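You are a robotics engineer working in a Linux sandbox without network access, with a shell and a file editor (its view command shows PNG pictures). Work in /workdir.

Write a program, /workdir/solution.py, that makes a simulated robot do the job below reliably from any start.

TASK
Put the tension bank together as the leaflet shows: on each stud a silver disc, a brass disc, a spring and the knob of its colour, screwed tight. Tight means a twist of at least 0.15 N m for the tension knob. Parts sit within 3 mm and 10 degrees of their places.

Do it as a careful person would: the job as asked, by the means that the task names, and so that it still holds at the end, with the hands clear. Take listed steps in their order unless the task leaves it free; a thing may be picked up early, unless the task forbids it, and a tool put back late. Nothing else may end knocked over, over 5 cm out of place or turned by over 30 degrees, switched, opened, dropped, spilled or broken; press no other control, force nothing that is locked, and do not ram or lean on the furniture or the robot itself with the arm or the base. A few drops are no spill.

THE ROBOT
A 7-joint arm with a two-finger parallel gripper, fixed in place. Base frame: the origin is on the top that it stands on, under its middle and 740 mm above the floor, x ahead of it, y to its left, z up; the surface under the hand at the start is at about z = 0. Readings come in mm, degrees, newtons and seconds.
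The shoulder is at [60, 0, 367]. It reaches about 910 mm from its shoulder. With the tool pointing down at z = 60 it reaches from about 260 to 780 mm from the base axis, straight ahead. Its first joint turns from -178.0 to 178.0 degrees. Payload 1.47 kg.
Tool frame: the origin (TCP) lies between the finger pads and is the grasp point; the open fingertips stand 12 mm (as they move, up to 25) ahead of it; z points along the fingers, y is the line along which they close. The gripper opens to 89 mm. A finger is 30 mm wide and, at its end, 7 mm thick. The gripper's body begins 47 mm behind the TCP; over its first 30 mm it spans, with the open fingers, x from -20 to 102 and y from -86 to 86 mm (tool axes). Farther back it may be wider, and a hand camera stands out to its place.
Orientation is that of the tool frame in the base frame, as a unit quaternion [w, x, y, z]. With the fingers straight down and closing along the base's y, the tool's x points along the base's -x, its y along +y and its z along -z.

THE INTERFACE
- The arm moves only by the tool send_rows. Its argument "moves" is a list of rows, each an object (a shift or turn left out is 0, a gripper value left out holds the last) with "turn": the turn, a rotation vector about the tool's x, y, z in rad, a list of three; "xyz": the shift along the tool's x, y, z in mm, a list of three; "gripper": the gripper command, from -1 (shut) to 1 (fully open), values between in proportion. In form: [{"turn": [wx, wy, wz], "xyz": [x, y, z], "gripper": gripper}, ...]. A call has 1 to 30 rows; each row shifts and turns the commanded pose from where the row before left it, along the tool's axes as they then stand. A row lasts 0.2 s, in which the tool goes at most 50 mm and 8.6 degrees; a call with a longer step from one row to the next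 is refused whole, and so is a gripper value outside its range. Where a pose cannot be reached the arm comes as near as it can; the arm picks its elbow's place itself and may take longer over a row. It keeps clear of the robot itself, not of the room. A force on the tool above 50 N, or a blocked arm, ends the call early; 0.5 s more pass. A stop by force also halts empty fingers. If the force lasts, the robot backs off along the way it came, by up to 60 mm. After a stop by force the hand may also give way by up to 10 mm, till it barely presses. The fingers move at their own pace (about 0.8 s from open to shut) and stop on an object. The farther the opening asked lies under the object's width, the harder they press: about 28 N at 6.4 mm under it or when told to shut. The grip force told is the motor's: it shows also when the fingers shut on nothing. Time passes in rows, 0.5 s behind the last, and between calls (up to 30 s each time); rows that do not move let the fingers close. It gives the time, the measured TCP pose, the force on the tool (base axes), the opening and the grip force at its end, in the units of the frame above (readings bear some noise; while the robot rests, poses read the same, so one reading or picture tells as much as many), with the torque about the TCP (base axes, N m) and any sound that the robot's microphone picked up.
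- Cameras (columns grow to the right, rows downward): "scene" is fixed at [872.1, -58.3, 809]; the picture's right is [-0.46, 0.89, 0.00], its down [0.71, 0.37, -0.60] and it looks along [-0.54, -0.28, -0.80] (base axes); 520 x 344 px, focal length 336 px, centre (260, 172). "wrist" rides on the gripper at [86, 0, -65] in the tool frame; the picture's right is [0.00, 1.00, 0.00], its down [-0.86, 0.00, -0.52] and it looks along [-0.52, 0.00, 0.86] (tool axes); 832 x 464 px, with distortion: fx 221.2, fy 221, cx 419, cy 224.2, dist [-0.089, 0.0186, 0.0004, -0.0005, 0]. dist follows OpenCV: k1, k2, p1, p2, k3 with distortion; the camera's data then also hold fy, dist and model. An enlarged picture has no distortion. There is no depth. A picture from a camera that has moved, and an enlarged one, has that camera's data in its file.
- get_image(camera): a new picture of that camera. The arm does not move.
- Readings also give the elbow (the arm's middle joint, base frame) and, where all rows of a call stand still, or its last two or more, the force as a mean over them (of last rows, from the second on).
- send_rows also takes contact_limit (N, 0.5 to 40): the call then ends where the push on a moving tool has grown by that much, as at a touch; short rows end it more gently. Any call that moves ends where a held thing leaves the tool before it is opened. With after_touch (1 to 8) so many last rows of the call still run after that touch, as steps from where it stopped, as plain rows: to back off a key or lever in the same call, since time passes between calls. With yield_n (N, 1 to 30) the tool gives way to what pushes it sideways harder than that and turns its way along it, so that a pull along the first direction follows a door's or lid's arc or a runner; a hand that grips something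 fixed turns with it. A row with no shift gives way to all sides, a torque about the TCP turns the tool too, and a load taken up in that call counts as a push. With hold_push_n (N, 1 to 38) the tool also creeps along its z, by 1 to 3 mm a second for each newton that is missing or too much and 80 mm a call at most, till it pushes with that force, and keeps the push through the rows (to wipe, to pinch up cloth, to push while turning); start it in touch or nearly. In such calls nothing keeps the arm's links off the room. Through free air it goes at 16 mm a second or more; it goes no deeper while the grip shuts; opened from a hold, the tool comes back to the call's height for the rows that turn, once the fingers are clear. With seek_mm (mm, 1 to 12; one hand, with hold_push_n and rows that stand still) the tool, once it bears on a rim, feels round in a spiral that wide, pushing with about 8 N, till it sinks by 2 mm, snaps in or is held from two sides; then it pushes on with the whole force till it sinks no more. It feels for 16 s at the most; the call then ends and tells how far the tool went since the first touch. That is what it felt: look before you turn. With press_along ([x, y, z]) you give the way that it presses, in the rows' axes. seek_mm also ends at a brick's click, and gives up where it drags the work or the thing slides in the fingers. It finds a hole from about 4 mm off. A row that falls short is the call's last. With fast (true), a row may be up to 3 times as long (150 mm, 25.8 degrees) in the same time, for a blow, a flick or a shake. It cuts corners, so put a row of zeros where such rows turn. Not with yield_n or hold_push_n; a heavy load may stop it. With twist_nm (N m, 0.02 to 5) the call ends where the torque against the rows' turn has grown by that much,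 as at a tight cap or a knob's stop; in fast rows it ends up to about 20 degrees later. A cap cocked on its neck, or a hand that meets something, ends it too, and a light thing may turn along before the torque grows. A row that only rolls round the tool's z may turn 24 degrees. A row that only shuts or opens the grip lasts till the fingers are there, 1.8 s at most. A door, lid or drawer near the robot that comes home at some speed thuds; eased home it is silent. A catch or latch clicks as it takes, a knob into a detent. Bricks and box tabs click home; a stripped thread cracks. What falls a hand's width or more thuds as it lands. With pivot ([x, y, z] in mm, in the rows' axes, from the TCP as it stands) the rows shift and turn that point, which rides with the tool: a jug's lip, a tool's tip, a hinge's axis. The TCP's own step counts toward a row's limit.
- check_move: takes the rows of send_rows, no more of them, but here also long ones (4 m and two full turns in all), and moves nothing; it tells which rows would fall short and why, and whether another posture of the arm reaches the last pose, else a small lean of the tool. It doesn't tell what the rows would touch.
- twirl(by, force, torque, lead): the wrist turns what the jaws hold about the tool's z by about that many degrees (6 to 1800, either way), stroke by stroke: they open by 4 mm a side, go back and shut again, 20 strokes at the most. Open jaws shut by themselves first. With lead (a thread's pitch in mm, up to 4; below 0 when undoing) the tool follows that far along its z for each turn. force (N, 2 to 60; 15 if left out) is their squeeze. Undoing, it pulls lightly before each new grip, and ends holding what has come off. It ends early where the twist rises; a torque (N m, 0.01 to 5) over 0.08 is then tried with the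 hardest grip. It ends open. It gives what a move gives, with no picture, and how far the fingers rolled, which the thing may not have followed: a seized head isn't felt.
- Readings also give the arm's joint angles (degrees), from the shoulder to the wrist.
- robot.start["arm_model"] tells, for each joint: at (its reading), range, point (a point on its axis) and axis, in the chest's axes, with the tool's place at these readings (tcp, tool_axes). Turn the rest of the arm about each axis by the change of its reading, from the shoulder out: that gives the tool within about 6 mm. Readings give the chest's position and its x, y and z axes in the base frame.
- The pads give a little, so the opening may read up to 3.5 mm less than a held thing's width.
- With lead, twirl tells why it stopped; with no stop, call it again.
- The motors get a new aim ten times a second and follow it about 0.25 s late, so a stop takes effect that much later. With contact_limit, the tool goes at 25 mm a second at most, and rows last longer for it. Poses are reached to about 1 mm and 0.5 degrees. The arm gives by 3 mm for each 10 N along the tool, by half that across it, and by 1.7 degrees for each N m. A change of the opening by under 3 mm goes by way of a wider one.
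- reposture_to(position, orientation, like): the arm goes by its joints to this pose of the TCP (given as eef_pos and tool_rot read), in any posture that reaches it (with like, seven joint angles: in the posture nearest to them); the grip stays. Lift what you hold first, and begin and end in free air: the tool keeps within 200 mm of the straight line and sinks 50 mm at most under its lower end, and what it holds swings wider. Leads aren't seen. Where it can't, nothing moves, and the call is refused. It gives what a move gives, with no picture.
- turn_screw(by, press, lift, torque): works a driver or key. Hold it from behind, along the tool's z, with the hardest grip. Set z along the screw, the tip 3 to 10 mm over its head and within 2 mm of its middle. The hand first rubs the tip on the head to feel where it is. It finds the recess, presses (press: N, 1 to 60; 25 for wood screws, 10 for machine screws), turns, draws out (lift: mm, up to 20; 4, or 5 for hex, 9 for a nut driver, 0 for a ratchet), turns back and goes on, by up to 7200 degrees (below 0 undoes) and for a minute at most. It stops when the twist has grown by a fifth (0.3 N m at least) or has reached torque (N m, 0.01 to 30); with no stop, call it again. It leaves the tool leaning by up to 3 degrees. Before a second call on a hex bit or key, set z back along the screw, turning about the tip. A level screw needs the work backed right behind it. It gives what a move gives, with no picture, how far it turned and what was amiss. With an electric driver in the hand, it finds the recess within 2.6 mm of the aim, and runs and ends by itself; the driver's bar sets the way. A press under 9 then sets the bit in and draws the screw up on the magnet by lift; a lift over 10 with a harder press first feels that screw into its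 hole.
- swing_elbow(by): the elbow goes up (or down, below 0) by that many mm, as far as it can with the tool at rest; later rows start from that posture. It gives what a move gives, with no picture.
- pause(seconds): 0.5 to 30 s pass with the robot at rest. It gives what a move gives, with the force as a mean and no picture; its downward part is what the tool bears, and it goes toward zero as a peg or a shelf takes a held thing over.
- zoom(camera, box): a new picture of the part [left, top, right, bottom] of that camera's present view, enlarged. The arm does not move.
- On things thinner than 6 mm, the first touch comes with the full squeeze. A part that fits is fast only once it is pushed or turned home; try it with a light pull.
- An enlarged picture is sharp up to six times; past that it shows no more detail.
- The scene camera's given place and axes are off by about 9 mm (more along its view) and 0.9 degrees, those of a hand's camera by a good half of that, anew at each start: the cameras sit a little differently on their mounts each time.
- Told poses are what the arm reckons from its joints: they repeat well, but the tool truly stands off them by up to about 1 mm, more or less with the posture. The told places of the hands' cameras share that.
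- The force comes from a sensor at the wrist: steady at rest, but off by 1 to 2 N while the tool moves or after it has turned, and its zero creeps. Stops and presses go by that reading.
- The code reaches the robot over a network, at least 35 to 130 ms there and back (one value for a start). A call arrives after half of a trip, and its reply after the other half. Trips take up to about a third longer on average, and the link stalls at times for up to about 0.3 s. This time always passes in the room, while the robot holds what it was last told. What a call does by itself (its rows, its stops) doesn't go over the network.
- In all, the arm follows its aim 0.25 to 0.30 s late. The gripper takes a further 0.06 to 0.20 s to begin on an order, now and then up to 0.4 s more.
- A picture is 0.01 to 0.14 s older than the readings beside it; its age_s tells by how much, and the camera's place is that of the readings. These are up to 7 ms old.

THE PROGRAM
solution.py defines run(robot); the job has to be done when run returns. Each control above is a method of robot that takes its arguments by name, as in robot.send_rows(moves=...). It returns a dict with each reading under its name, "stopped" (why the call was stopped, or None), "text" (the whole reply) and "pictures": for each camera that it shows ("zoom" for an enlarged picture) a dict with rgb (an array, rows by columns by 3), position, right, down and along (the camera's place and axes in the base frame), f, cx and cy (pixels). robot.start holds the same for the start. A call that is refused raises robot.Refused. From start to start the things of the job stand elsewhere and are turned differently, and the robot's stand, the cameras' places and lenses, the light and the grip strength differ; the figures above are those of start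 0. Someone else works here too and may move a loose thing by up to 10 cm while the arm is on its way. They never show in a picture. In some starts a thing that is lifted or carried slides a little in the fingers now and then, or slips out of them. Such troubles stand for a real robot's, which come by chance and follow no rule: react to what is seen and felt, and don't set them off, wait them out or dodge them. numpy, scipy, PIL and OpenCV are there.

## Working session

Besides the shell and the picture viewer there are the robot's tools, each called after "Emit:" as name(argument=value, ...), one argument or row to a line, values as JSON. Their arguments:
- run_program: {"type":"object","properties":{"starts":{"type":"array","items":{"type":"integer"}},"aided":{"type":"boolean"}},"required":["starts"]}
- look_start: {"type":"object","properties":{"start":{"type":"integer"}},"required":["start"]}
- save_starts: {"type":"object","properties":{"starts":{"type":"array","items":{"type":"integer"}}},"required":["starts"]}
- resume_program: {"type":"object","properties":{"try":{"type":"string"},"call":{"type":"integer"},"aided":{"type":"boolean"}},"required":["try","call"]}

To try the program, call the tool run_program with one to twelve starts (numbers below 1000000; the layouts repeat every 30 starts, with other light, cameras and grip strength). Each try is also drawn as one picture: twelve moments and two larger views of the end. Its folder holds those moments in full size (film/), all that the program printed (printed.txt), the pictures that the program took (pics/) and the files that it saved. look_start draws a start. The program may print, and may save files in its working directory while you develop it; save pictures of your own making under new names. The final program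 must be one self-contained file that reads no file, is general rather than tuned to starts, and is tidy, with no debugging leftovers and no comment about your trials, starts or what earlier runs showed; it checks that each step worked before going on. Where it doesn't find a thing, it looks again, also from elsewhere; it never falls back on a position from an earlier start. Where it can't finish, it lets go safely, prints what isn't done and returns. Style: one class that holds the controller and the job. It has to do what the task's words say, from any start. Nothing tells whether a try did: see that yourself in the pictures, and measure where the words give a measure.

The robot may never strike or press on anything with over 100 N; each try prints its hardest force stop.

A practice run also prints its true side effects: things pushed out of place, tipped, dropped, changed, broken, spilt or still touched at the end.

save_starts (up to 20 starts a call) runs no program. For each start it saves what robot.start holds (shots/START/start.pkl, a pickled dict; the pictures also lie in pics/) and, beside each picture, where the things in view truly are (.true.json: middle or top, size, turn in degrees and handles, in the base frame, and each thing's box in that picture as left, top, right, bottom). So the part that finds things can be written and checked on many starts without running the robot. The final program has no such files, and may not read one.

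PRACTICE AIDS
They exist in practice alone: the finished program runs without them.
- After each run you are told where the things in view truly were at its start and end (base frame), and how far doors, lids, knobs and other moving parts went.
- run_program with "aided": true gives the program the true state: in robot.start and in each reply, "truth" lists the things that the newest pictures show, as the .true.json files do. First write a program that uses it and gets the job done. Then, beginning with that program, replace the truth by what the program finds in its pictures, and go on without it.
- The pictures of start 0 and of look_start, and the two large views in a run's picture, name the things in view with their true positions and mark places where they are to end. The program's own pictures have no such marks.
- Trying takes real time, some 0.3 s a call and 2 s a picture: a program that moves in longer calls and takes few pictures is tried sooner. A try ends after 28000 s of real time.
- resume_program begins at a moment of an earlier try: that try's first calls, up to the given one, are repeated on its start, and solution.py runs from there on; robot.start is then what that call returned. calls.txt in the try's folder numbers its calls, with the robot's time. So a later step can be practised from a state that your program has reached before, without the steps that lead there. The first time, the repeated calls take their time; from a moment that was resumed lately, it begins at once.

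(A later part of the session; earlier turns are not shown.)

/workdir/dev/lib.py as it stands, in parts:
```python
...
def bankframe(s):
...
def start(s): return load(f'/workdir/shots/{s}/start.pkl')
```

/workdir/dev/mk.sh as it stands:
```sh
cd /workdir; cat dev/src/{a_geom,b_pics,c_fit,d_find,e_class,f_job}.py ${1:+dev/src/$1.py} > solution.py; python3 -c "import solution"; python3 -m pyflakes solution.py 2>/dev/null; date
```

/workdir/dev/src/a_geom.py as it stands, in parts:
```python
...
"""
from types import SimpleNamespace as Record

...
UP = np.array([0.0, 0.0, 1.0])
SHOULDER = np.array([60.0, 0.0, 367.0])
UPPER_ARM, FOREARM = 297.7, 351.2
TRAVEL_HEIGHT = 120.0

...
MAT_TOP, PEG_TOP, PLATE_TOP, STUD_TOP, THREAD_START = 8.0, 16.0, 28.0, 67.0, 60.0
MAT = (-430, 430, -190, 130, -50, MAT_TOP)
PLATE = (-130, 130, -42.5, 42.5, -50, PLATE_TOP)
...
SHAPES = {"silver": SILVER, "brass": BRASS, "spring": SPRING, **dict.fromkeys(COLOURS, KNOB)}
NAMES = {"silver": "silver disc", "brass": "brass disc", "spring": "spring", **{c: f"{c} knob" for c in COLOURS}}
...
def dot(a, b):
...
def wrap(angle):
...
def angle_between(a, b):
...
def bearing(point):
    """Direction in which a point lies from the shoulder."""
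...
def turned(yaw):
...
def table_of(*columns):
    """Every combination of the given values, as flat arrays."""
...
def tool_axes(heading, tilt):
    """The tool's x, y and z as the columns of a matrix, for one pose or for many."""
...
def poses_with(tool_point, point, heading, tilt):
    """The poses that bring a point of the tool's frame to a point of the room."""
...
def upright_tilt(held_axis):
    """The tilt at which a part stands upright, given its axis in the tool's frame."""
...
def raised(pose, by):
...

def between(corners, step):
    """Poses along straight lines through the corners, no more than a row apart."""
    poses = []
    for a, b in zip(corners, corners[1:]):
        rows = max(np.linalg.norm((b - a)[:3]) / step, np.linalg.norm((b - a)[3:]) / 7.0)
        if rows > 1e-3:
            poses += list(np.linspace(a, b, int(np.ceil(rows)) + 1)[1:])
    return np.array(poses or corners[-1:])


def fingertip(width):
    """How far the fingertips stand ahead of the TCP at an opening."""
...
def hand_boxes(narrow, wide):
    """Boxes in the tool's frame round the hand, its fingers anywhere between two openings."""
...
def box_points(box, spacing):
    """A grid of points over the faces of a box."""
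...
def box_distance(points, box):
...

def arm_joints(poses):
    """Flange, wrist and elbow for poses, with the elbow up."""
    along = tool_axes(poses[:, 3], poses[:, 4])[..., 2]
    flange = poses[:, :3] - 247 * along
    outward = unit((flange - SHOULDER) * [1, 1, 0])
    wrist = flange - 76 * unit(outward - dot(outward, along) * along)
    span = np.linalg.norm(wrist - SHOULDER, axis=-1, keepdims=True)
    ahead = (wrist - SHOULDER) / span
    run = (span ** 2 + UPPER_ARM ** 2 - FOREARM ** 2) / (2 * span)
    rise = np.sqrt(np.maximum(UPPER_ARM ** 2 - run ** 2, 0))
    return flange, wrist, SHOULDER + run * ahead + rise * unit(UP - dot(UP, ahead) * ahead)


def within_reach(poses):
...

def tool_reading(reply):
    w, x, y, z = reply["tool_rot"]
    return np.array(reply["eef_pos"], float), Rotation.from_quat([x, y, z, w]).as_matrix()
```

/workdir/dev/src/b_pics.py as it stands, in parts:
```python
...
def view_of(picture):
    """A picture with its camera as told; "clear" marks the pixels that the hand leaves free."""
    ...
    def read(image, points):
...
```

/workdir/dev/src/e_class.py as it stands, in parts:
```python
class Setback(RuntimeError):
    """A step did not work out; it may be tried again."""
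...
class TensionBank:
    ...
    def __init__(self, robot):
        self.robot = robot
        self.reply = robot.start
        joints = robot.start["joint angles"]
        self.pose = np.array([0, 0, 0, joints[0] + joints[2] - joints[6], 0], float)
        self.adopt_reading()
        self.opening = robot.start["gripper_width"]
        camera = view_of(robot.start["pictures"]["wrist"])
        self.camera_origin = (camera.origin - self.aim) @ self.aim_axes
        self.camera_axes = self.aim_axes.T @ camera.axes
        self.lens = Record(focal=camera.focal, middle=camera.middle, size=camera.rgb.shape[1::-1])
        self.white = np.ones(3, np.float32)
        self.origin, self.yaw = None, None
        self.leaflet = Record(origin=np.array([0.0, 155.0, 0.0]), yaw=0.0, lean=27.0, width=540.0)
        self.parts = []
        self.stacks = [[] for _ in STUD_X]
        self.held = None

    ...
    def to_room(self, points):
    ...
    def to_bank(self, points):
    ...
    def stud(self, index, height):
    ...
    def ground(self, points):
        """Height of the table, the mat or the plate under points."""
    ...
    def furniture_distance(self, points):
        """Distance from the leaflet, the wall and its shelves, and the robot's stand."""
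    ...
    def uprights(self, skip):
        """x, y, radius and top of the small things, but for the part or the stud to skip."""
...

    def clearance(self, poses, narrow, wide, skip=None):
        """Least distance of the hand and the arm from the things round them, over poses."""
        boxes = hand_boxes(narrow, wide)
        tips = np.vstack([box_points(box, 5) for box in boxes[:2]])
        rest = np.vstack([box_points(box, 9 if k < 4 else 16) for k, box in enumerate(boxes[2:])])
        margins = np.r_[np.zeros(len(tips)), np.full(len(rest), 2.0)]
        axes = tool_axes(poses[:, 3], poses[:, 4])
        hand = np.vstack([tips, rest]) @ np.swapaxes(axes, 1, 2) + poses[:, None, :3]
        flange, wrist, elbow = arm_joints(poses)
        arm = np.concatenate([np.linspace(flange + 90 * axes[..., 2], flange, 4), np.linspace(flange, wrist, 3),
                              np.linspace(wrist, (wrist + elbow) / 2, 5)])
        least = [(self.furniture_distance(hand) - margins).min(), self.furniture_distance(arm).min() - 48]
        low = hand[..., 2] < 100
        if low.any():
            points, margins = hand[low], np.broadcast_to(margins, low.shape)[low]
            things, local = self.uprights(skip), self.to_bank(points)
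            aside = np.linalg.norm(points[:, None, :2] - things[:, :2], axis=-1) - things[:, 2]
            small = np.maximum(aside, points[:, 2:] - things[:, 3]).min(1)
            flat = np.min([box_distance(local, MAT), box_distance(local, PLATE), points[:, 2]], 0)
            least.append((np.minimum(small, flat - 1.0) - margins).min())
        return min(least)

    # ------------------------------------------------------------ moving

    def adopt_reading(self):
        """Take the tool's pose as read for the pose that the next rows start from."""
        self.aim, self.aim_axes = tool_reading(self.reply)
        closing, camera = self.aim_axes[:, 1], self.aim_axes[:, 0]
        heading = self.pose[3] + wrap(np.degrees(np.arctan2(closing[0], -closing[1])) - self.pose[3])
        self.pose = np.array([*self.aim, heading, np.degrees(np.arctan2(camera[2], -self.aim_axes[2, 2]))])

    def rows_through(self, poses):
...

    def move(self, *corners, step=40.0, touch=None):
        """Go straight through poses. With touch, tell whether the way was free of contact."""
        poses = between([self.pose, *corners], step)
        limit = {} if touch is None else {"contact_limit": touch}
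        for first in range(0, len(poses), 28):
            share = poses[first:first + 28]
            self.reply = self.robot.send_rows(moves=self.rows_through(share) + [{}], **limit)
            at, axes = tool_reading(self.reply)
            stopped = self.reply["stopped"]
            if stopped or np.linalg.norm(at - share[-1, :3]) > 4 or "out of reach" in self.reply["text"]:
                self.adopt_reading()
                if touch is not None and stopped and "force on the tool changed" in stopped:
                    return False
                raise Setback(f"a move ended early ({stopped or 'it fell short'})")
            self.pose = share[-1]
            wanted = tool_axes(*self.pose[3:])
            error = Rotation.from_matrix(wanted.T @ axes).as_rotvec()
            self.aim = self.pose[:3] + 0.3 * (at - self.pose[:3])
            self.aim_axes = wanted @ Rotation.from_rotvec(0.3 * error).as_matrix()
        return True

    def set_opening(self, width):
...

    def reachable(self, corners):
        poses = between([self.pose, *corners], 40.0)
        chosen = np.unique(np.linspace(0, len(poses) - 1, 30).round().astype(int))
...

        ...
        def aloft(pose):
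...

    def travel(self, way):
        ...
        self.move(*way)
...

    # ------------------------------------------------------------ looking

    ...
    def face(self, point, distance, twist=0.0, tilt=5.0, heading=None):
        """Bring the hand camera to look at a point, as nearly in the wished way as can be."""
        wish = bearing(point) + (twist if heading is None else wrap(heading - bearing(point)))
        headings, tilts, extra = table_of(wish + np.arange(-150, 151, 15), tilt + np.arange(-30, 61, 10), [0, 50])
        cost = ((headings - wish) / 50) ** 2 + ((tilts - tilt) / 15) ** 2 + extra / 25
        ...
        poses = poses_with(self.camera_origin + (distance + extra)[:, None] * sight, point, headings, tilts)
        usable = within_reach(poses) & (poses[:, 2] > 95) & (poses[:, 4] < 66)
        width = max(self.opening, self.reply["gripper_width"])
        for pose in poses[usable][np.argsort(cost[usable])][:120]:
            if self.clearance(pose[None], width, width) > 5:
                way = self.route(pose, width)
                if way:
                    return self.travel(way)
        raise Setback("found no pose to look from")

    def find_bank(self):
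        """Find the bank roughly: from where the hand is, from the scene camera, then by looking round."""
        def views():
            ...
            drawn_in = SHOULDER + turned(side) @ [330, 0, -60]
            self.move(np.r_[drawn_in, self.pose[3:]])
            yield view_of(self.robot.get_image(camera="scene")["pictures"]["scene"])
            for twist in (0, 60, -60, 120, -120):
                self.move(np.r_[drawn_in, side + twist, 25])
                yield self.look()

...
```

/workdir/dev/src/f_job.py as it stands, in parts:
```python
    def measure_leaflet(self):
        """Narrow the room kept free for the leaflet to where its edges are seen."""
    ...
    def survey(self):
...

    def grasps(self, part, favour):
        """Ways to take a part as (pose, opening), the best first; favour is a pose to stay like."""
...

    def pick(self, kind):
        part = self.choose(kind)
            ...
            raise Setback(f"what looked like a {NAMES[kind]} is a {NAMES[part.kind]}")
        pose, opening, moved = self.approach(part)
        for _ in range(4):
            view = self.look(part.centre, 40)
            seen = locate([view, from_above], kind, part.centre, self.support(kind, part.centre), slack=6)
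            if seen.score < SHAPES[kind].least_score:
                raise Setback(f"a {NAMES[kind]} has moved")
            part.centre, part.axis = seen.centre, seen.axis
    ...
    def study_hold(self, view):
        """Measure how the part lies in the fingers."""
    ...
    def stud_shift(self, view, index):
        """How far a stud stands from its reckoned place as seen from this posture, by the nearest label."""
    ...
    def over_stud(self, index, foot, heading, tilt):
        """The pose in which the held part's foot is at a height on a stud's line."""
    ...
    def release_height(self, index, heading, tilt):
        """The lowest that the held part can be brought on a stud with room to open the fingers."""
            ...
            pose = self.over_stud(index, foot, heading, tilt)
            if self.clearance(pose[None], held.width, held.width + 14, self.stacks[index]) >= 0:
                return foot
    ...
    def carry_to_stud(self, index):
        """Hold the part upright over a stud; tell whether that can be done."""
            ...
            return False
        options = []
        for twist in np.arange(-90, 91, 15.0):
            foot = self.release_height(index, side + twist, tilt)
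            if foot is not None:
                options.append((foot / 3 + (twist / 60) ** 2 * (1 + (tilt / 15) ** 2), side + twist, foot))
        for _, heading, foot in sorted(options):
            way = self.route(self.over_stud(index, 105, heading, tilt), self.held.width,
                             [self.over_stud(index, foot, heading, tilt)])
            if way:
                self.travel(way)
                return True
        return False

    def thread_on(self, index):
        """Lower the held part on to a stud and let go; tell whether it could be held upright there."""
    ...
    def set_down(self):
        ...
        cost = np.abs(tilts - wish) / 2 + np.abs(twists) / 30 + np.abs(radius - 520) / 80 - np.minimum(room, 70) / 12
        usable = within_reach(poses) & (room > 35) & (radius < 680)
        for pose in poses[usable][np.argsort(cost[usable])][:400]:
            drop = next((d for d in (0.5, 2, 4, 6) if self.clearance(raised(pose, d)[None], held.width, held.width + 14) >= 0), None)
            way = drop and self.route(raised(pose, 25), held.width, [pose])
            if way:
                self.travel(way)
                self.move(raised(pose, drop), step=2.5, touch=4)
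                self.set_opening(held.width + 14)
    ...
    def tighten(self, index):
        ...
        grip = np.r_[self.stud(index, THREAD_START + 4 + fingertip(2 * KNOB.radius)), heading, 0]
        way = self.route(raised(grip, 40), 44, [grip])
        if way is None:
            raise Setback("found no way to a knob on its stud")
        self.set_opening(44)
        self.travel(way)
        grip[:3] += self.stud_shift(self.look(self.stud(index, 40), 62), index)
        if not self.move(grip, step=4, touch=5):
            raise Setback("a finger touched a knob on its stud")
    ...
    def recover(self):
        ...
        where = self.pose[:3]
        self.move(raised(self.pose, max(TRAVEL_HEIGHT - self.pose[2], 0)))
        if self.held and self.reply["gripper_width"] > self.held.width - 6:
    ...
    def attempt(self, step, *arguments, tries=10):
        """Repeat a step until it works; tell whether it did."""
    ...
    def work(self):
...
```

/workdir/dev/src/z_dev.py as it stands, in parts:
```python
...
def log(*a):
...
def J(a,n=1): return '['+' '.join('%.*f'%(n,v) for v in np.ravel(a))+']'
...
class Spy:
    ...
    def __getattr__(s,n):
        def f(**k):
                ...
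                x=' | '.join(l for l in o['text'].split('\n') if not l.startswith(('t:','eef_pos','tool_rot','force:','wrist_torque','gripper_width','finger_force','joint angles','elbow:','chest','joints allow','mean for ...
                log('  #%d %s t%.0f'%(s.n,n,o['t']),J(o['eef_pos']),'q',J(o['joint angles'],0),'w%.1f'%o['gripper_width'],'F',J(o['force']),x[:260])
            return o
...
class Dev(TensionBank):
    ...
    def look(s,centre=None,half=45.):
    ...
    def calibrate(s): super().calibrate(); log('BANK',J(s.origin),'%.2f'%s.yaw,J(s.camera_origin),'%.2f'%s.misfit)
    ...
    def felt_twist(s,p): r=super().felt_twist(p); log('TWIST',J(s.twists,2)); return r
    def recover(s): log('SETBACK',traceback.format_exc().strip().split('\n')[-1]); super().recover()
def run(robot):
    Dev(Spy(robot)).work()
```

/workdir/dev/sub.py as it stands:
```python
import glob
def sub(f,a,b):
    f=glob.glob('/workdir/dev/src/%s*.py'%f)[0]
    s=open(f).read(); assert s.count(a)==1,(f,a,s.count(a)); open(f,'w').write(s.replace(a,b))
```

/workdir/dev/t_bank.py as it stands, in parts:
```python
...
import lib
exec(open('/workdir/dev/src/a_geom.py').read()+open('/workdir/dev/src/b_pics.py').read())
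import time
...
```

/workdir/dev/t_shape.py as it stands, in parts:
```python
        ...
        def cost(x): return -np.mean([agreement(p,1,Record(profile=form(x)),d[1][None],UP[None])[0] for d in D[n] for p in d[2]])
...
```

View /workdir/dev/m.png

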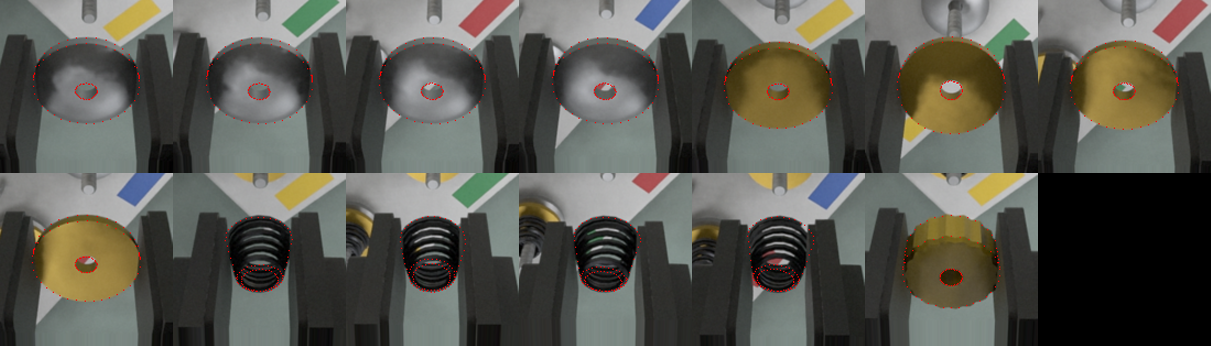

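```bash
cd /workdir && export OMP_NUM_THREADS=1 OPENBLAS_NUM_THREADS=1 && cp -r dev/src dev/src_v1 && python3 - <<'E'
exec(open('/workdir/dev/sub.py').read())
s=open('dev/src/a_geom.py').read()
i=s.index('def arm_joints('); j=s.index('def tool_reading(')
s=s[:i]+'''def arm_chain(model, joints):
    """Points on the joints' axes, those axes, and the tool's place and axes, for many postures."""
    turn = np.tile(np.eye(3), (len(joints), 1, 1))
    shift = np.tile(SHOULDER * UP, (len(joints), 1))
    points, axes = [], []
    for point, axis, change in zip(model["point"], model["axis"], np.radians(joints - model["at"]).T):
        points.append(turn @ point + shift)
        axes.append(turn @ axis)
        turn = Rotation.from_rotvec(axes[-1] * change[:, None]).as_matrix() @ turn
        shift = points[-1] - turn @ point
    return np.stack(points, 1), np.stack(axes, 1), turn @ model["tcp"] + shift, turn @ np.transpose(model["tool_axes"])


def postures_for(model, poses):
    """Joint angles for poses, with the elbow up and the wrist unflipped, and which of them reach."""
    side = bearing(poses)
    twist, wanted = wrap(poses[:, 3] - side), tool_axes(poses[:, 3], poses[:, 4])
    joints = np.tile([0.0, 25, 0, 120, 0, 35, 0], (len(poses), 1))
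    joints[:, [0, 5, 6]] += np.column_stack([side, -poses[:, 4] * np.cos(np.radians(twist)), -twist])
    plain = 1e-4 * np.array([0, 0, 2, 0, 1, 0, 0])
    for _ in range(30):
        points, axes, at, tool = arm_chain(model, joints)
        miss = np.hstack([(poses[:, :3] - at) / 300, Rotation.from_matrix(wanted @ tool.swapaxes(1, 2)).as_rotvec()])
        slopes = np.concatenate([np.cross(axes, at[:, None] - points) / 300, axes], -1)
        steps = np.linalg.solve(slopes @ slopes.swapaxes(1, 2) + np.diag(plain + 3e-4),
                                slopes @ miss[..., None] - (plain * np.radians(joints))[..., None])[..., 0]
        joints += np.degrees(steps) / np.maximum(np.abs(steps).max(1, keepdims=True) / 0.25, 1)
    low, high = np.transpose(JOINT_RANGES)
    return joints, (np.abs(miss).max(1) < 3e-3) & ((joints > low) & (joints < high)).all(1)


def arm_balls(model, joints):
    """Middles of balls that cover the arm from the hand to the elbow, for many postures."""
    points, axes, _, tool = arm_chain(model, joints)
    wrist, flange, forearm, aside = points[:, 4], points[:, 6], axes[:, 4], axes[:, 5]
    spans = ((flange, flange - 105 * tool[..., 2], 4), (wrist, wrist - 340 * forearm, 9),
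             (wrist + 45 * aside, wrist + 30 * aside - 120 * forearm, 4), (points[:, 3], points[:, 2], 2))
    return np.concatenate([np.linspace(*span, axis=1) for span in spans], 1)


'''+s[j:]
s=s.replace('''UPPER_ARM, FOREARM = 297.7, 351.2
''','''JOINT_RANGES = ((-160, 160), (-70, 112), (-60, 60), (33, 177), (-85, 85), (-88, 170), (-160, 160))
ARM_RADIUS = 48.0
''')
open('dev/src/a_geom.py','w').write(s)

sub('e_class','''        joints = robot.start["joint angles"]
        self.pose = np.array([0, 0, 0, joints[0] + joints[2] - joints[6], 0], float)
        self.adopt_reading()
''','''        self.arm = robot.start["arm_model"]
        self.adopt_reading()
''')
s=open('dev/src/e_class.py').read()
i=s.index('    def clearance('); j=s.index('    # ------------------------------------------------------------ moving')
s=s[:i]+'''    def hand_clearance(self, ats, axes, narrow, wide, skip=None):
        """Least distance of the hand from the things round it, over places and axes of the tool."""
        boxes = hand_boxes(narrow, wide)
        tips = np.vstack([box_points(box, 5) for box in boxes[:2]])
        rest = np.vstack([box_points(box, 9 if k < 4 else 16) for k, box in enumerate(boxes[2:])])
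        margins = np.r_[np.zeros(len(tips)), np.full(len(rest), 2.0)]
        hand = np.vstack([tips, rest]) @ axes.swapaxes(1, 2) + ats[:, None]
        least = (self.furniture_distance(hand) - margins).min()
        low = hand[..., 2] < 100
        if low.any():
            points, margins = hand[low], np.broadcast_to(margins, low.shape)[low]
            things, local = self.uprights(skip), self.to_bank(points)
            aside = np.linalg.norm(points[:, None, :2] - things[:, :2], axis=-1) - things[:, 2]
            small = np.maximum(aside, points[:, 2:] - things[:, 3]).min(1)
            flat = np.min([box_distance(local, MAT), box_distance(local, PLATE), points[:, 2]], 0)
            least = min(least, (np.minimum(small, flat - 1.0) - margins).min())
        return least

    def clearance(self, poses, narrow, wide, skip=None):
        poses = np.atleast_2d(poses)
        return self.hand_clearance(poses[:, :3], tool_axes(poses[:, 3], poses[:, 4]), narrow, wide, skip)

    def arm_clearance(self, joints):
        return self.furniture_distance(arm_balls(self.arm, joints)).min(1) - ARM_RADIUS

    def workable(self, poses):
        """Which poses the arm can take, and rise from to the height at which it travels."""
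        joints, reached = postures_for(self.arm, np.vstack([poses, aloft(poses)]))
        return (reached & (self.arm_clearance(joints) > 0)).reshape(2, -1).all(0)

'''+s[j:]
i=s.index('    def reachable('); j=s.index('    # ------------------------------------------------------------ looking')
s=s[:i]+'''    def rise(self):
        if self.pose[2] < TRAVEL_HEIGHT - 3:
            self.move(aloft(self.pose))

    def route(self, goal, opening):
        """Poses and postures of a clear way by the joints to over a pose, or None."""
        first, last = self.pose, aloft(goal)
        front = self.to_room([0, -60, 190])
        ways = [[last], [raised((first + last) / 2, 40), last], [np.r_[front, bearing(front), 0], last],
                [np.r_[front, first[3:]], np.r_[front, last[3:]], last],
                [*np.linspace(first, last, 4)[1:]]]

        def room(joints):
            return min(self.hand_clearance(*arm_chain(self.arm, joints)[2:], opening, opening),
                       self.arm_clearance(joints).min())

        present = np.array([self.reply["joint angles"]], float)
        needed = min(room(present), 1) - 1
        for way in ways:
            postures, reached = postures_for(self.arm, np.array(way))
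            corners = np.vstack([present, postures])
            if reached.all() and all(room(np.linspace(a, b, int(np.abs(b - a).max() / 4) + 4)) >= needed
                                     for a, b in zip(corners, corners[1:])):
                return list(zip(way, postures))
        return None

    def travel(self, goal, opening):
        """Go up, across by the joints and down to a pose; tell whether there was a way."""
        self.rise()
        way = self.route(goal, opening)
        if way is None:
            return False
        for pose, posture in way:
            x, y, z, w = Rotation.from_matrix(tool_axes(*pose[3:])).as_quat().tolist()
            try:
                self.reply = self.robot.reposture_to(position=pose[:3].tolist(), orientation=[w, x, y, z],
                                                     like=posture.tolist())
            except self.robot.Refused:
                return False
            self.adopt_reading()
            if self.reply["stopped"]:
                raise Setback(f"a move ended early ({self.reply['stopped']})")
        goal = goal + [0, 0, 0, 360 * np.round((self.pose[3] - goal[3]) / 360), 0]
        if goal[2] < self.pose[2] - 3:
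            self.move(goal)
        return True

    def in_reach(self, goal):
        """Whether the robot finds the straight way from here to a pose in its reach."""
        rows = self.rows_through(between([self.pose, goal], 20.0))
        return "every row is in reach" in self.robot.check_move(moves=rows)["text"]

'''+s[j:]
open('dev/src/e_class.py','w').write(s)
sub('e_class','''        heading = self.pose[3] + wrap(np.degrees(np.arctan2(closing[0], -closing[1])) - self.pose[3])
''','''        rough = np.dot(self.reply["joint angles"], [1, 0, 1, 0, -1, 0, -1])
        heading = rough + wrap(np.degrees(np.arctan2(closing[0], -closing[1])) - rough)
''')
sub('e_class','''        usable = within_reach(poses) & (poses[:, 2] > 95) & (poses[:, 4] < 66)
        width = max(self.opening, self.reply["gripper_width"])
        for pose in poses[usable][np.argsort(cost[usable])][:120]:
            if self.clearance(pose[None], width, width) > 5:
                way = self.route(pose, width)
                if way:
                    return self.travel(way)
''','''        usable = self.workable(poses) & (poses[:, 2] > 95) & (poses[:, 4] < 66)
        width = max(self.opening, self.reply["gripper_width"])
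        clear = (pose for pose in poses[usable][np.argsort(cost[usable])] if self.clearance(pose, width, width) > 5)
        if any(self.travel(pose, width) for pose in islice(clear, 12)):
            return
''')
sub('e_class','''        wish = bearing(point) + (twist if heading is None else wrap(heading - bearing(point)))
''','''        wish = bearing(point) + twist if heading is None else heading
''')
sub('a_geom','from types import','from itertools import islice\nfrom types import')
sub('a_geom','''def between(corners, step):
    """Poses along straight lines through the corners, no more than a row apart."""
    poses = []
    for a, b in zip(corners, corners[1:]):
        rows = max(np.linalg.norm((b - a)[:3]) / step, np.linalg.norm((b - a)[3:]) / 7.0)
        if rows > 1e-3:
            poses += list(np.linspace(a, b, int(np.ceil(rows)) + 1)[1:])
    return np.array(poses or corners[-1:])
''','''def aloft(poses):
    return np.maximum(poses, [-np.inf, -np.inf, TRAVEL_HEIGHT, -np.inf, -np.inf])


def between(first, last, step):
    """Poses along the straight line to the last one, no more than a row apart."""
    change = last - first
    change[3] = wrap(change[3])
    rows = max(np.linalg.norm(change[:3]) / step, np.linalg.norm(change[3:]) / 7.0, 1)
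    return np.linspace(first, first + change, int(np.ceil(rows)) + 1)[1:]
''')
sub('e_class','''    def move(self, *corners, step=40.0, touch=None):
        """Go straight through poses. With touch, tell whether the way was free of contact."""
        poses = between([self.pose, *corners], step)
''','''    def move(self, goal, step=40.0, touch=None):
        """Go straight to a pose. With touch, tell whether the way was free of contact."""
        poses = between(self.pose, goal, step)
''')
sub('e_class','between([self.pose, goal], 20.0)','between(self.pose, goal, 20.0)')
sub('e_class','''        goal = goal + [0, 0, 0, 360 * np.round((self.pose[3] - goal[3]) / 360), 0]
''','')
sub('e_class','''        rough = np.dot(self.reply["joint angles"], [1, 0, 1, 0, -1, 0, -1])
        heading = rough + wrap(np.degrees(np.arctan2(closing[0], -closing[1])) - rough)
        self.pose = np.array([*self.aim, heading, np.degrees(np.arctan2(camera[2], -self.aim_axes[2, 2]))])
''','''        angles = np.arctan2([closing[0], camera[2]], [-closing[1], -self.aim_axes[2, 2]])
        self.pose = np.r_[self.aim, np.degrees(angles)]
''')
sub('e_class','''        first, last = self.pose, aloft(goal)
''','''        first, last = self.pose.copy(), aloft(goal)
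        for pose in (first, last):
            pose[3] = bearing(pose) + wrap(pose[3] - bearing(pose))
''')
sub('e_class','''            self.move(np.r_[drawn_in, self.pose[3:]])
            yield view_of(self.robot.get_image(camera="scene")["pictures"]["scene"])
            for twist in (0, 60, -60, 120, -120):
''','''            self.move(np.r_[drawn_in, self.pose[3:]])
            yield view_of(self.robot.get_image(camera="scene")["pictures"]["scene"])
            first = wrap(self.pose[3] - side)
            for twist in np.sign(first + 0.1) * np.array([120, 60, 0, -60, -120]):
''')
sub('e_class','self.move(np.r_[drawn_in, side + twist, 25])','self.move(np.r_[drawn_in, side + twist, 15])')
E
cat > dev/t_ik.py <<'E'
exec(open('/workdir/dev/dl.py').read())
st=lib.start(21); m=st['arm_model']
for q,p in (([31,14,17,139,-11,23,8],[346.7,335.2,132]),([126,84,-82,128,90,80,175],[347.6,335.6,85.2])):
    print(arm_chain(m,np.array([q],float))[2],p)
P=np.array([[x,0,z,h,t] for x,z in((300,35),(450,90),(600,35),(800,35),(900,35)) for h,t in((0,0),(0,15),(0,25),(0,45),(45,25),(90,25),(90,45),(0,-30),(140,20))],float)
t=time.time(); q,ok=postures_for(m,P); print(time.time()-t)
for a,b,c in zip(P,q,ok): print(a,b.round(),c)
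t=time.time(); postures_for(m,np.tile(P,(20,1))); print(time.time()-t)
for s in range(30):
    o,y=lib.bankframe(s)[:2]; print(s,((SHOULDER*[1,1,0]-np.r_[o[:2],0])@(turned(y) if np.ndim(y)==0 else y)).round(),end='; ')
E
python3 dev/t_ik.py
```

```text
[[350.17 333.96 132.69]] [346.7, 335.2, 132]
[[345.53 332.24  83.93]] [347.6, 335.6, 85.2]
0.015779495239257812
[300.   0.  35.   0.   0.] [ -0.  17.   0. 171.  -0.  -8.  -0.] True
[300.   0.  35.   0.  15.] [ -0.  30.   0. 177.  -0. -43.  -0.] False
[300.   0.  35.   0.  25.] [ -0.  48.   0. 177.  -0. -70.  -0.] True
[300.   0.  35.   0.  45.] [  -0.   81.   -0.  166.   -0. -112.   -0.] False
[300.   0.  35.  45.  25.] [-49.  36.  13. 175. -29. -37. -59.] True
[300.   0.  35.  90.  25.] [ -21.   18.   11.  160.   73.   22. -172.] False
[300.   0.  35.  90.  45.] [ -44.   28.   15.  152.   55.   39. -174.] False
[300.   0.  35.   0. -30.] [ -0.  24.   0. 147.   0.  39.  -0.] True
[300.   0.  35. 140.  20.] [ -16.   19.   10.  158.   21.   22. -167.] False
[450.   0.  90.   0.   0.] [ -0.  16.   0. 145.   0.  19.  -0.] True
[450.   0.  90.   0.  15.] [ -0.  15.   0. 157.  -0.  -7.   0.] True
[450.   0.  90.   0.  25.] [ -0.  19.   0. 162.  -0. -26.   0.] True
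[450.   0.  90.   0.  45.] [ -0.  41.   0. 163.  -0. -69.  -0.] True
[450.   0.  90.  45.  25.] [-66.  29.  48. 156. -21.  -6. -47.] True
[450.   0.  90.  90.  25.] [ -19.   19.   10.  140.   42.   33. -137.] True
[450.   0.  90.  90.  45.] [ -30.   28.   11.  132.   50.   51. -152.] True
[450.   0.  90.   0. -30.] [  0.  32.   0. 116.   0.  62.  -0.] True
[450.   0.  90. 140.  20.] [  -9.   23.    4.  130.   14.   44. -157.] True
[600.   0.  35.   0.   0.] [ -0.  42.   0. 110.   0.  28.  -0.] True
[600.   0.  35.   0.  15.] [ -0.  40.   0. 123.   0.   2.  -0.] True
[600.   0.  35.   0.  25.] [ -0.  42.   0. 129.  -0. -15.   0.] True
[600.   0.  35.   0.  45.] [ -0.  52.   0. 133.  -0. -50.   0.] True
[600.   0.  35.  45.  25.] [-36.  47.  30. 123.   4.   2. -65.] True
[600.   0.  35.  90.  25.] [ -21.   46.   15.  106.   24.   36. -121.] True
[600.   0.  35.  90.  45.] [ -30.   54.   18.   97.   37.   52. -136.] True
[600.   0.  35.   0. -30.] [ 0. 64.  0. 66.  0. 80. -0.] True
[600.   0.  35. 140.  20.] [  -8.   51.    5.   90.   10.   55. -151.] True
[800.   0.  35.   0.   0.] [ 0. 81. -0. 34.  0. 64. -0.] False
[800.   0.  35.   0.  15.] [ 0. 70.  0. 61.  0. 34. -0.] True
[800.   0.  35.   0.  25.] [-0. 66.  0. 75.  0. 15. -0.] True
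[800.   0.  35.   0.  45.] [ -0.  68.   0.  86.  -0. -19.   0.] True
[800.   0.  35.  45.  25.] [-11.  71.  12.  62.  16.  33. -65.] True
[800.   0.  35.  90.  25.] [ -11.   83.   14.   34.   11.   67. -104.] False
[800.   0.  35.  90.  45.] [ -21.   86.   28.   36.   13.   71. -112.] False
[800.   0.  35.   0. -30.] [ 0. 79. -0. 34.  0. 95. -0.] False
[800.   0.  35. 140.  20.] [  -6.   80.    6.   34.    4.   81. -145.] False
[900.   0.  35.   0.   0.] [ 0. 80. -0. 34.  0. 64. -0.] False
[900.   0.  35.   0.  15.] [ 0. 83. -0. 34.  0. 47. -0.] False
[900.   0.  35.   0.  25.] [ 0. 86. -0. 34.  0. 35. -0.] False
[900.   0.  35.   0.  45.] [ 0. 94.  0. 31.  0.  9. -0.] False
[900.   0.  35.  45.  25.] [ -8.  85.  13.  34.   7.  46. -58.] False
[900.   0.  35.  90.  25.] [ -10.   82.   14.   34.    7.   66. -101.] False
[900.   0.  35.  90.  45.] [ -17.   84.   23.   34.   12.   70. -108.] False
[900.   0.  35.   0. -30.] [ 0. 78. -0. 34.  0. 95. -0.] False
[900.   0.  35. 140.  20.] [  -5.   79.    6.   34.    3.   81. -144.] False
0.15008139610290527
0 [ 295. -335.    0.]; 1 [-303. -293.    0.]; 2 [-303. -293.    0.]; 3 [-435. -335.    0.]; 4 [ 295. -335.    0.]; 5 [-285. -335.    0.]; 6 [-303. -293.    0.]; 7 [ 295. -335.    0.]; 8 [-385. -335.    0.]; 9 [-335. -335.    0.]; 10 [ 313. -293.    0.]; 11 [-385. -335.    0.]; 12 [ 255. -275.    0.]; 13 [-385. -335.    0.]; 14 [-403. -293.    0.]; 15 [-385. -335.    0.]; 16 [-485. -235.    0.]; 17 [-335. -335.    0.]; 18 [ 313. -293.    0.]; 19 [-335. -335.    0.]; 20 [-385. -335.    0.]; 21 [-385. -335.    0.]; 22 [-303. -293.    0.]; 23 [-352. -293.    0.]; 24 [-435. -335.    0.]; 25 [-335. -335.    0.]; 26 [ 355. -275.    0.]; 27 [-303. -293.    0.]; 28 [-335. -335.    0.]; 29 [-335. -335.    0.]; 
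```

```bash
cd /workdir && export OMP_NUM_THREADS=1 OPENBLAS_NUM_THREADS=1 && python3 - <<'E'
exec(open('/workdir/dev/sub.py').read())
s=open('dev/src/f_job.py').read()
i=s.index('    def grasps('); j=s.index('    def pick(')
s=s[:i]+'''    def grasps(self, part):
        """Ways to take a part as (pose, opening), the best first; the hand likes to stay as it is turned."""
        shape, side = SHAPES[part.kind], bearing(part.centre)
        width, point = 2 * shape.radius, part.centre + shape.grip * part.axis
        if abs(part.axis[2]) > 0.98:
            twists = np.arange(-150, 151, 15)
        else:
            across = np.degrees(np.arctan2(part.axis[1], part.axis[0])) - side
            twists = wrap(across + np.add.outer([0, 180], [0, -7, 7]))
        turns = np.column_stack(table_of(twists, np.arange(-35, 66, 5)))
        turns = np.vstack([[wrap(self.pose[3] - side), self.pose[4]], turns])
        workable = self.workable(poses_with([0, 0, fingertip(width) - 6], point, side + turns[:, 0], turns[:, 1]))
        choices, shifts, depths = table_of(np.flatnonzero(workable), [0, -5, 5, -8, 8, -11, 11], [7, 6, 4.5, 3, 2, 1])
        twists, tilts = turns[choices.astype(int)].T
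        axes = tool_axes(side + twists, tilts)
        poses = poses_with(np.column_stack([shifts, 0 * shifts, fingertip(width) - depths]), point, side + twists, tilts)
        edge = np.column_stack(table_of([-15, 0, 15], np.outer([-1, 1], [width / 2, width / 2 + 15]), [fingertip(width)]))
        edge = edge @ axes.swapaxes(1, 2) + poses[:, None, :3]
        held_axes = part.axis @ axes
        usable = (np.min(edge[..., 2] - self.ground(edge), 1, initial=99) > 1.2) & (np.abs(held_axes[:, 1]) < 0.16)
        cost = (((tilts - 3) / 22) ** 2 + ((upright_tilt(held_axes) - 3) / 25) ** 2
                + (twists / 90) ** 2 * (1 + (tilts / 20) ** 2) + (shifts / 10) ** 2 + 0.15 * (7 - depths) ** 2
                + (held_axes[:, 1] / 0.1) ** 2 + 1.5 * (choices > 0))
        poses = poses[usable][np.argsort(cost[usable])]
        for spare, margin, count in ((18, 4.0, 12), (18, 0.0, 40), (10, 0.0, 1200)):
            for pose in poses[:count]:
                if (self.clearance(pose, width, width + spare + 2 * margin, part) >= 0
                        and self.clearance(np.linspace(pose, aloft(pose), 5), width, width + spare, part) >= 0):
                    yield pose, width + spare

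    def approach(self, part):
        """Choose a grasp and wait just over it; return it, and whether that took a move."""
        for pose, opening in islice(self.grasps(part), 12):
            if opening != self.opening:
                self.set_opening(opening)
            over = raised(pose, 38)
            if np.linalg.norm((over - self.pose)[:3]) < 12 and angle_between(
                    tool_axes(*pose[3:])[:, 0], self.aim_axes[:, 0]) < 1.5:
                if self.in_reach(pose):
                    return pose, False
            elif self.travel(aloft(pose), opening) and self.in_reach(pose):
                self.move(over)
                return pose, True
        raise Setback(f"found no way to take a {NAMES[part.kind]}")

'''+s[j:]
open('dev/src/f_job.py','w').write(s)
sub('f_job','''        pose, opening, moved = self.approach(part)
        for _ in range(4):''','''        pose, moved = self.approach(part)
        for _ in range(4):''')
sub('f_job','''            pose, opening, moved = self.approach(part)
            if not moved:
                break
        if opening != self.opening:
            self.set_opening(opening)
''','''            pose, moved = self.approach(part)
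            if not moved:
                break
        opening = self.opening
''')
sub('f_job','''        options = []
        for twist in np.arange(-90, 91, 15.0):
            foot = self.release_height(index, side + twist, tilt)
            if foot is not None:
                options.append((foot / 3 + (twist / 60) ** 2 * (1 + (tilt / 15) ** 2), side + twist, foot))
        for _, heading, foot in sorted(options):
            way = self.route(self.over_stud(index, 105, heading, tilt), self.held.width,
                             [self.over_stud(index, foot, heading, tilt)])
            if way:
                self.travel(way)
                return True
        return False
''','''        options = []
        for twist in np.arange(-90, 91, 15.0):
            foot = self.release_height(index, side + twist, tilt)
            if foot is not None and self.workable(self.over_stud(index, foot, side + twist, tilt)[None])[0]:
                options.append((foot / 3 + (twist / 60) ** 2 * (1 + (tilt / 15) ** 2), side + twist, foot))
        return any(self.travel(self.over_stud(index, HOVER, heading, tilt), self.held.width)
                   and self.in_reach(self.over_stud(index, foot, heading, tilt))
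                   for _, heading, foot in sorted(options))
''')
sub('a_geom','TRAVEL_HEIGHT = 120.0','TRAVEL_HEIGHT, HOVER = 120.0, 105.0')
sub('f_job','self.clearance(pose[None], held.width','self.clearance(pose, held.width')
sub('f_job','''        usable = within_reach(poses) & (room > 35) & (radius < 680)
        for pose in poses[usable][np.argsort(cost[usable])][:400]:
            drop = next((d for d in (0.5, 2, 4, 6) if self.clearance(raised(pose, d)[None], held.width, held.width + 14) >= 0), None)
            way = drop and self.route(raised(pose, 25), held.width, [pose])
            if way:
                self.travel(way)
''','''        usable = self.workable(poses) & (room > 35) & (radius < 680)
        for pose in poses[usable][np.argsort(cost[usable])][:400]:
            drop = next((d for d in (0.5, 2, 4, 6) if self.clearance(raised(pose, d), held.width, held.width + 14) >= 0), None)
            if drop and self.travel(aloft(pose), held.width) and self.in_reach(pose):
                self.move(raised(pose, 25))
''')
sub('f_job','''        way = self.route(raised(grip, 40), 44, [grip])
        if way is None:
            raise Setback("found no way to a knob on its stud")
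        self.set_opening(44)
        self.travel(way)
''','''        self.set_opening(44)
        if not self.travel(raised(grip, 40), 44):
            raise Setback("found no way to a knob on its stud")
''')
sub('f_job','self.move(raised(self.pose, max(TRAVEL_HEIGHT - self.pose[2], 0)))','self.rise()')
sub('z_dev','''    def recover(s): log('SETBACK',traceback.format_exc().strip().split('\\n')[-1]); super().recover()
''','''    bad=0
    def recover(s):
        log('SETBACK',traceback.format_exc().strip().split('\\n')[-1]); s.bad+=1
        if s.bad>LIMIT: raise Abort()
        super().recover()
class Abort(Exception): pass
LIMIT=9
''')
sub('z_dev','''            s.n+=1
''','''            s.n+=1; t0=time.time()
            if s.n>1200: raise Abort()
''')
sub('z_dev',"t%.0f'%(s.n,n,o['t'])","t%.0f r%.1f'%(s.n,n,o['t'],time.time()-t0)")
sub('z_dev','''    Dev(Spy(robot)).work()''','''    try: Dev(Spy(robot)).work()
    except Abort: print('ABORTED')''')
E
cat dev/src/z_dev.py > dev/src/z_exp.py; cat >> dev/src/z_exp.py <<'E'

def run(robot):
    s=Dev(Spy(robot)); R=s.robot
    s.find_bank(); s.calibrate(); s.measure_leaflet()
    def scene(name):
        p=R.get_image(camera='scene')['pictures']['scene']; pickle.dump((p,s.reply['joint angles']),open(name+'.pkl','wb'))
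    scene('s0'); s.survey(); scene('s1')
    for kind,index in (('silver',0),('green',1)):
        s.attempt(s.pick,kind); s.carry_to_stud(index); scene('s'+kind)
        for off in ([2,0],[0,-2.5],[-2.5,1.5]):
            v=s.look(s.stud(index,60),62); s.study_hold(v); sh=s.stud_shift(v,index)
            goal=s.over_stud(index,61,*s.pose[3:])+np.r_[sh+np.r_[off,0],0,0]
            log('GOAL',J(goal),off)
            s.move(raised(goal,11)); free=s.move(raised(goal,1),step=1.5,touch=3.5)
            if not free:
                s.reply=R.send_rows(moves=[{}]*2,hold_push_n=3,seek_mm=4,press_along=(-UP@s.aim_axes).tolist()); log(s.reply['text'][-600:]); s.adopt_reading()
            s.move(raised(s.pose,goal[2]+44-s.pose[2]),step=10)
        v=s.look(s.stud(index,60),62); s.study_hold(v)
        s.thread_on(index)
    index=1
    heading=bearing(s.stud(index,0))+80
    grip=np.r_[s.stud(index,THREAD_START+4+fingertip(28)),heading,0]; s.set_opening(44); s.travel(raised(grip,40),44)
    grip[:3]+=s.stud_shift(s.look(s.stud(index,40),62),index); s.move(grip,step=4,touch=5)
    for by in (90,360,720):
        s.reply=R.twirl(by=by,force=15,torque=.28,lead=1.); s.adopt_reading(); log(J(s.pose))
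    s.rise()
E
bash dev/mk.sh z_exp
```

```text
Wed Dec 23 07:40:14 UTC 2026
```

Emit:
run_program(
  starts=[1,12],
  aided=true,
)

```text
start 1: the program crashed; ended at 218 s after 128 calls; force stops 0; side effects: tension knob green is still touched; picture: runs/014_start1/film.png
truly, at the start (base frame, mm): lower tension disc middle [403.0, 191.0, 19.0], turned -45.0 degrees; upper tension disc middle [679.0, -85.0, 19.0], turned -45.0 degrees; cone spring middle [462.0, -139.0, 16.0], turned -3.0 degrees; lower tension disc middle [357.0, 237.0, 19.0], turned -45.0 degrees; upper tension disc middle [725.0, -131.0, 19.0], turned -45.0 degrees; cone spring middle [392.0, -132.0, 16.0], turned -141.0 degrees; lower tension disc middle [357.0, 145.0, 19.0], turned -45.0 degrees; upper tension disc middle [633.0, -131.0, 19.0], turned -45.0 degrees; cone spring middle [416.0, -57.0, 16.0], turned 147.0 degrees; lower tension disc middle [311.0, 191.0, 19.0], turned -45.0 degrees; upper tension disc middle [679.0, -177.0, 19.0], turned -45.0 degrees; cone spring middle [489.0, 100.0, 16.0], turned 124.0 degrees; tension knob middle [693.0, -266.0, 16.0], turned 78.0 degrees; tension knob middle [590.0, 21.0, 16.0], turned -83.0 degrees; tension knob middle [317.0, -98.0, 16.0], turned 20.0 degrees; tension knob middle [617.0, -240.0, 16.0], turned -140.0 degrees
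truly, at the end (base frame, mm): lower tension disc middle [404.0, 57.0, 31.0], turned -63.0 degrees; cone spring middle [462.0, -139.0, 16.0], turned -3.0 degrees; lower tension disc middle [357.0, 237.0, 19.0], turned -45.0 degrees; cone spring middle [392.0, -132.0, 16.0], turned -141.0 degrees; lower tension disc middle [357.0, 145.0, 19.0], turned -45.0 degrees; upper tension disc middle [633.0, -131.0, 19.0], turned -45.0 degrees; cone spring middle [416.0, -57.0, 16.0], turned 147.0 degrees; lower tension disc middle [311.0, 191.0, 19.0], turned -45.0 degrees; upper tension disc middle [679.0, -177.0, 19.0], turned -45.0 degrees; cone spring middle [489.0, 100.0, 16.0], turned 124.0 degrees; tension knob middle [693.0, -266.0, 16.0], turned 78.0 degrees; tension knob middle [459.0, 17.0, 113.0], turned -81.0 degrees; tension knob middle [318.0, -98.0, 16.0], turned 20.0 degrees; tension knob middle [617.0, -240.0, 16.0], turned -140.0 degrees; tension bank middle [475.0, -8.0, 38.0], turned -43.0 degrees; tension bank board middle [460.0, -28.0, 10.0], turned -45.0 degrees
Traceback (most recent call last):
  File "solution.py", line 1329, in run
    s.thread_on(index)
    ~~~~~~~~~~~^^^^^^^
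  File "solution.py", line 1104, in thread_on
    raise Setback(f"a {NAMES[self.held.kind]} would not go on to its stud")
<run_path>.Setback: a green knob would not go on to its stud

start 12: the program crashed; ended at 188 s after 108 calls; force stops 0; side effects: none; picture: runs/014_start12/film.png
truly, at the start (base frame, mm): lower tension disc middle [420.0, 450.0, 19.0], turned -90.0 degrees; upper tension disc middle [420.0, 60.0, 19.0], turned -90.0 degrees; cone spring middle [229.0, 147.0, 16.0], turned -12.0 degrees; lower tension disc middle [420.0, 515.0, 19.0], turned -90.0 degrees; upper tension disc middle [420.0, -5.0, 19.0], turned -90.0 degrees; cone spring middle [150.0, 439.0, 16.0], turned -143.0 degrees; lower tension disc middle [355.0, 450.0, 19.0], turned -90.0 degrees; upper tension disc middle [355.0, 60.0, 19.0], turned -90.0 degrees; cone spring middle [306.0, 483.0, 16.0], turned -80.0 degrees; lower tension disc middle [355.0, 515.0, 19.0], turned -90.0 degrees; upper tension disc middle [355.0, -5.0, 19.0], turned -90.0 degrees; cone spring middle [443.0, 576.0, 16.0], turned -78.0 degrees; tension knob middle [443.0, 241.0, 16.0], turned 171.0 degrees; tension knob middle [227.0, 384.0, 16.0], turned 89.0 degrees; tension knob middle [418.0, -88.0, 16.0], turned -7.0 degrees; tension knob middle [366.0, -102.0, 16.0], turned 54.0 degrees
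truly, at the end (base frame, mm): lower tension disc middle [420.0, 450.0, 19.0], turned -90.0 degrees; upper tension disc middle [420.0, 60.0, 19.0], turned -90.0 degrees; cone spring middle [229.0, 147.0, 16.0], turned -12.0 degrees; lower tension disc middle [420.0, 515.0, 19.0], turned -90.0 degrees; upper tension disc middle [420.0, -5.0, 19.0], turned -90.0 degrees; cone spring middle [150.0, 439.0, 16.0], turned -143.0 degrees; lower tension disc middle [355.0, 450.0, 19.0], turned -90.0 degrees; upper tension disc middle [355.0, 60.0, 19.0], turned -90.0 degrees; cone spring middle [306.0, 483.0, 16.0], turned -80.0 degrees; lower tension disc middle [328.0, 365.0, 31.0], turned -51.0 degrees; upper tension disc middle [355.0, -5.0, 19.0], turned -90.0 degrees; cone spring middle [443.0, 576.0, 16.0], turned -78.0 degrees; tension knob middle [443.0, 241.0, 16.0], turned 171.0 degrees; tension knob middle [330.0, 300.0, 68.0], turned 63.0 degrees; tension knob middle [418.0, -88.0, 16.0], turned -7.0 degrees; tension knob middle [366.0, -102.0, 16.0], turned 54.0 degrees
Traceback (most recent call last):
  File "solution.py", line 1327, in run
    s.move(raised(s.pose,goal[2]+44-s.pose[2]),step=10)
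    ~~~~~~^^^^^^^^^^^^^^^^^^^^^^^^^^^^^^^^^^^^^^^^^^^^^
  File "solution.py", line 666, in move
    raise Setback(f"a move ended early ({stopped or 'it fell short'})")
<run_path>.Setback: a move ended early (stopped in row 6: the held thing left the tool; the commanded pose is now the measured one)
```

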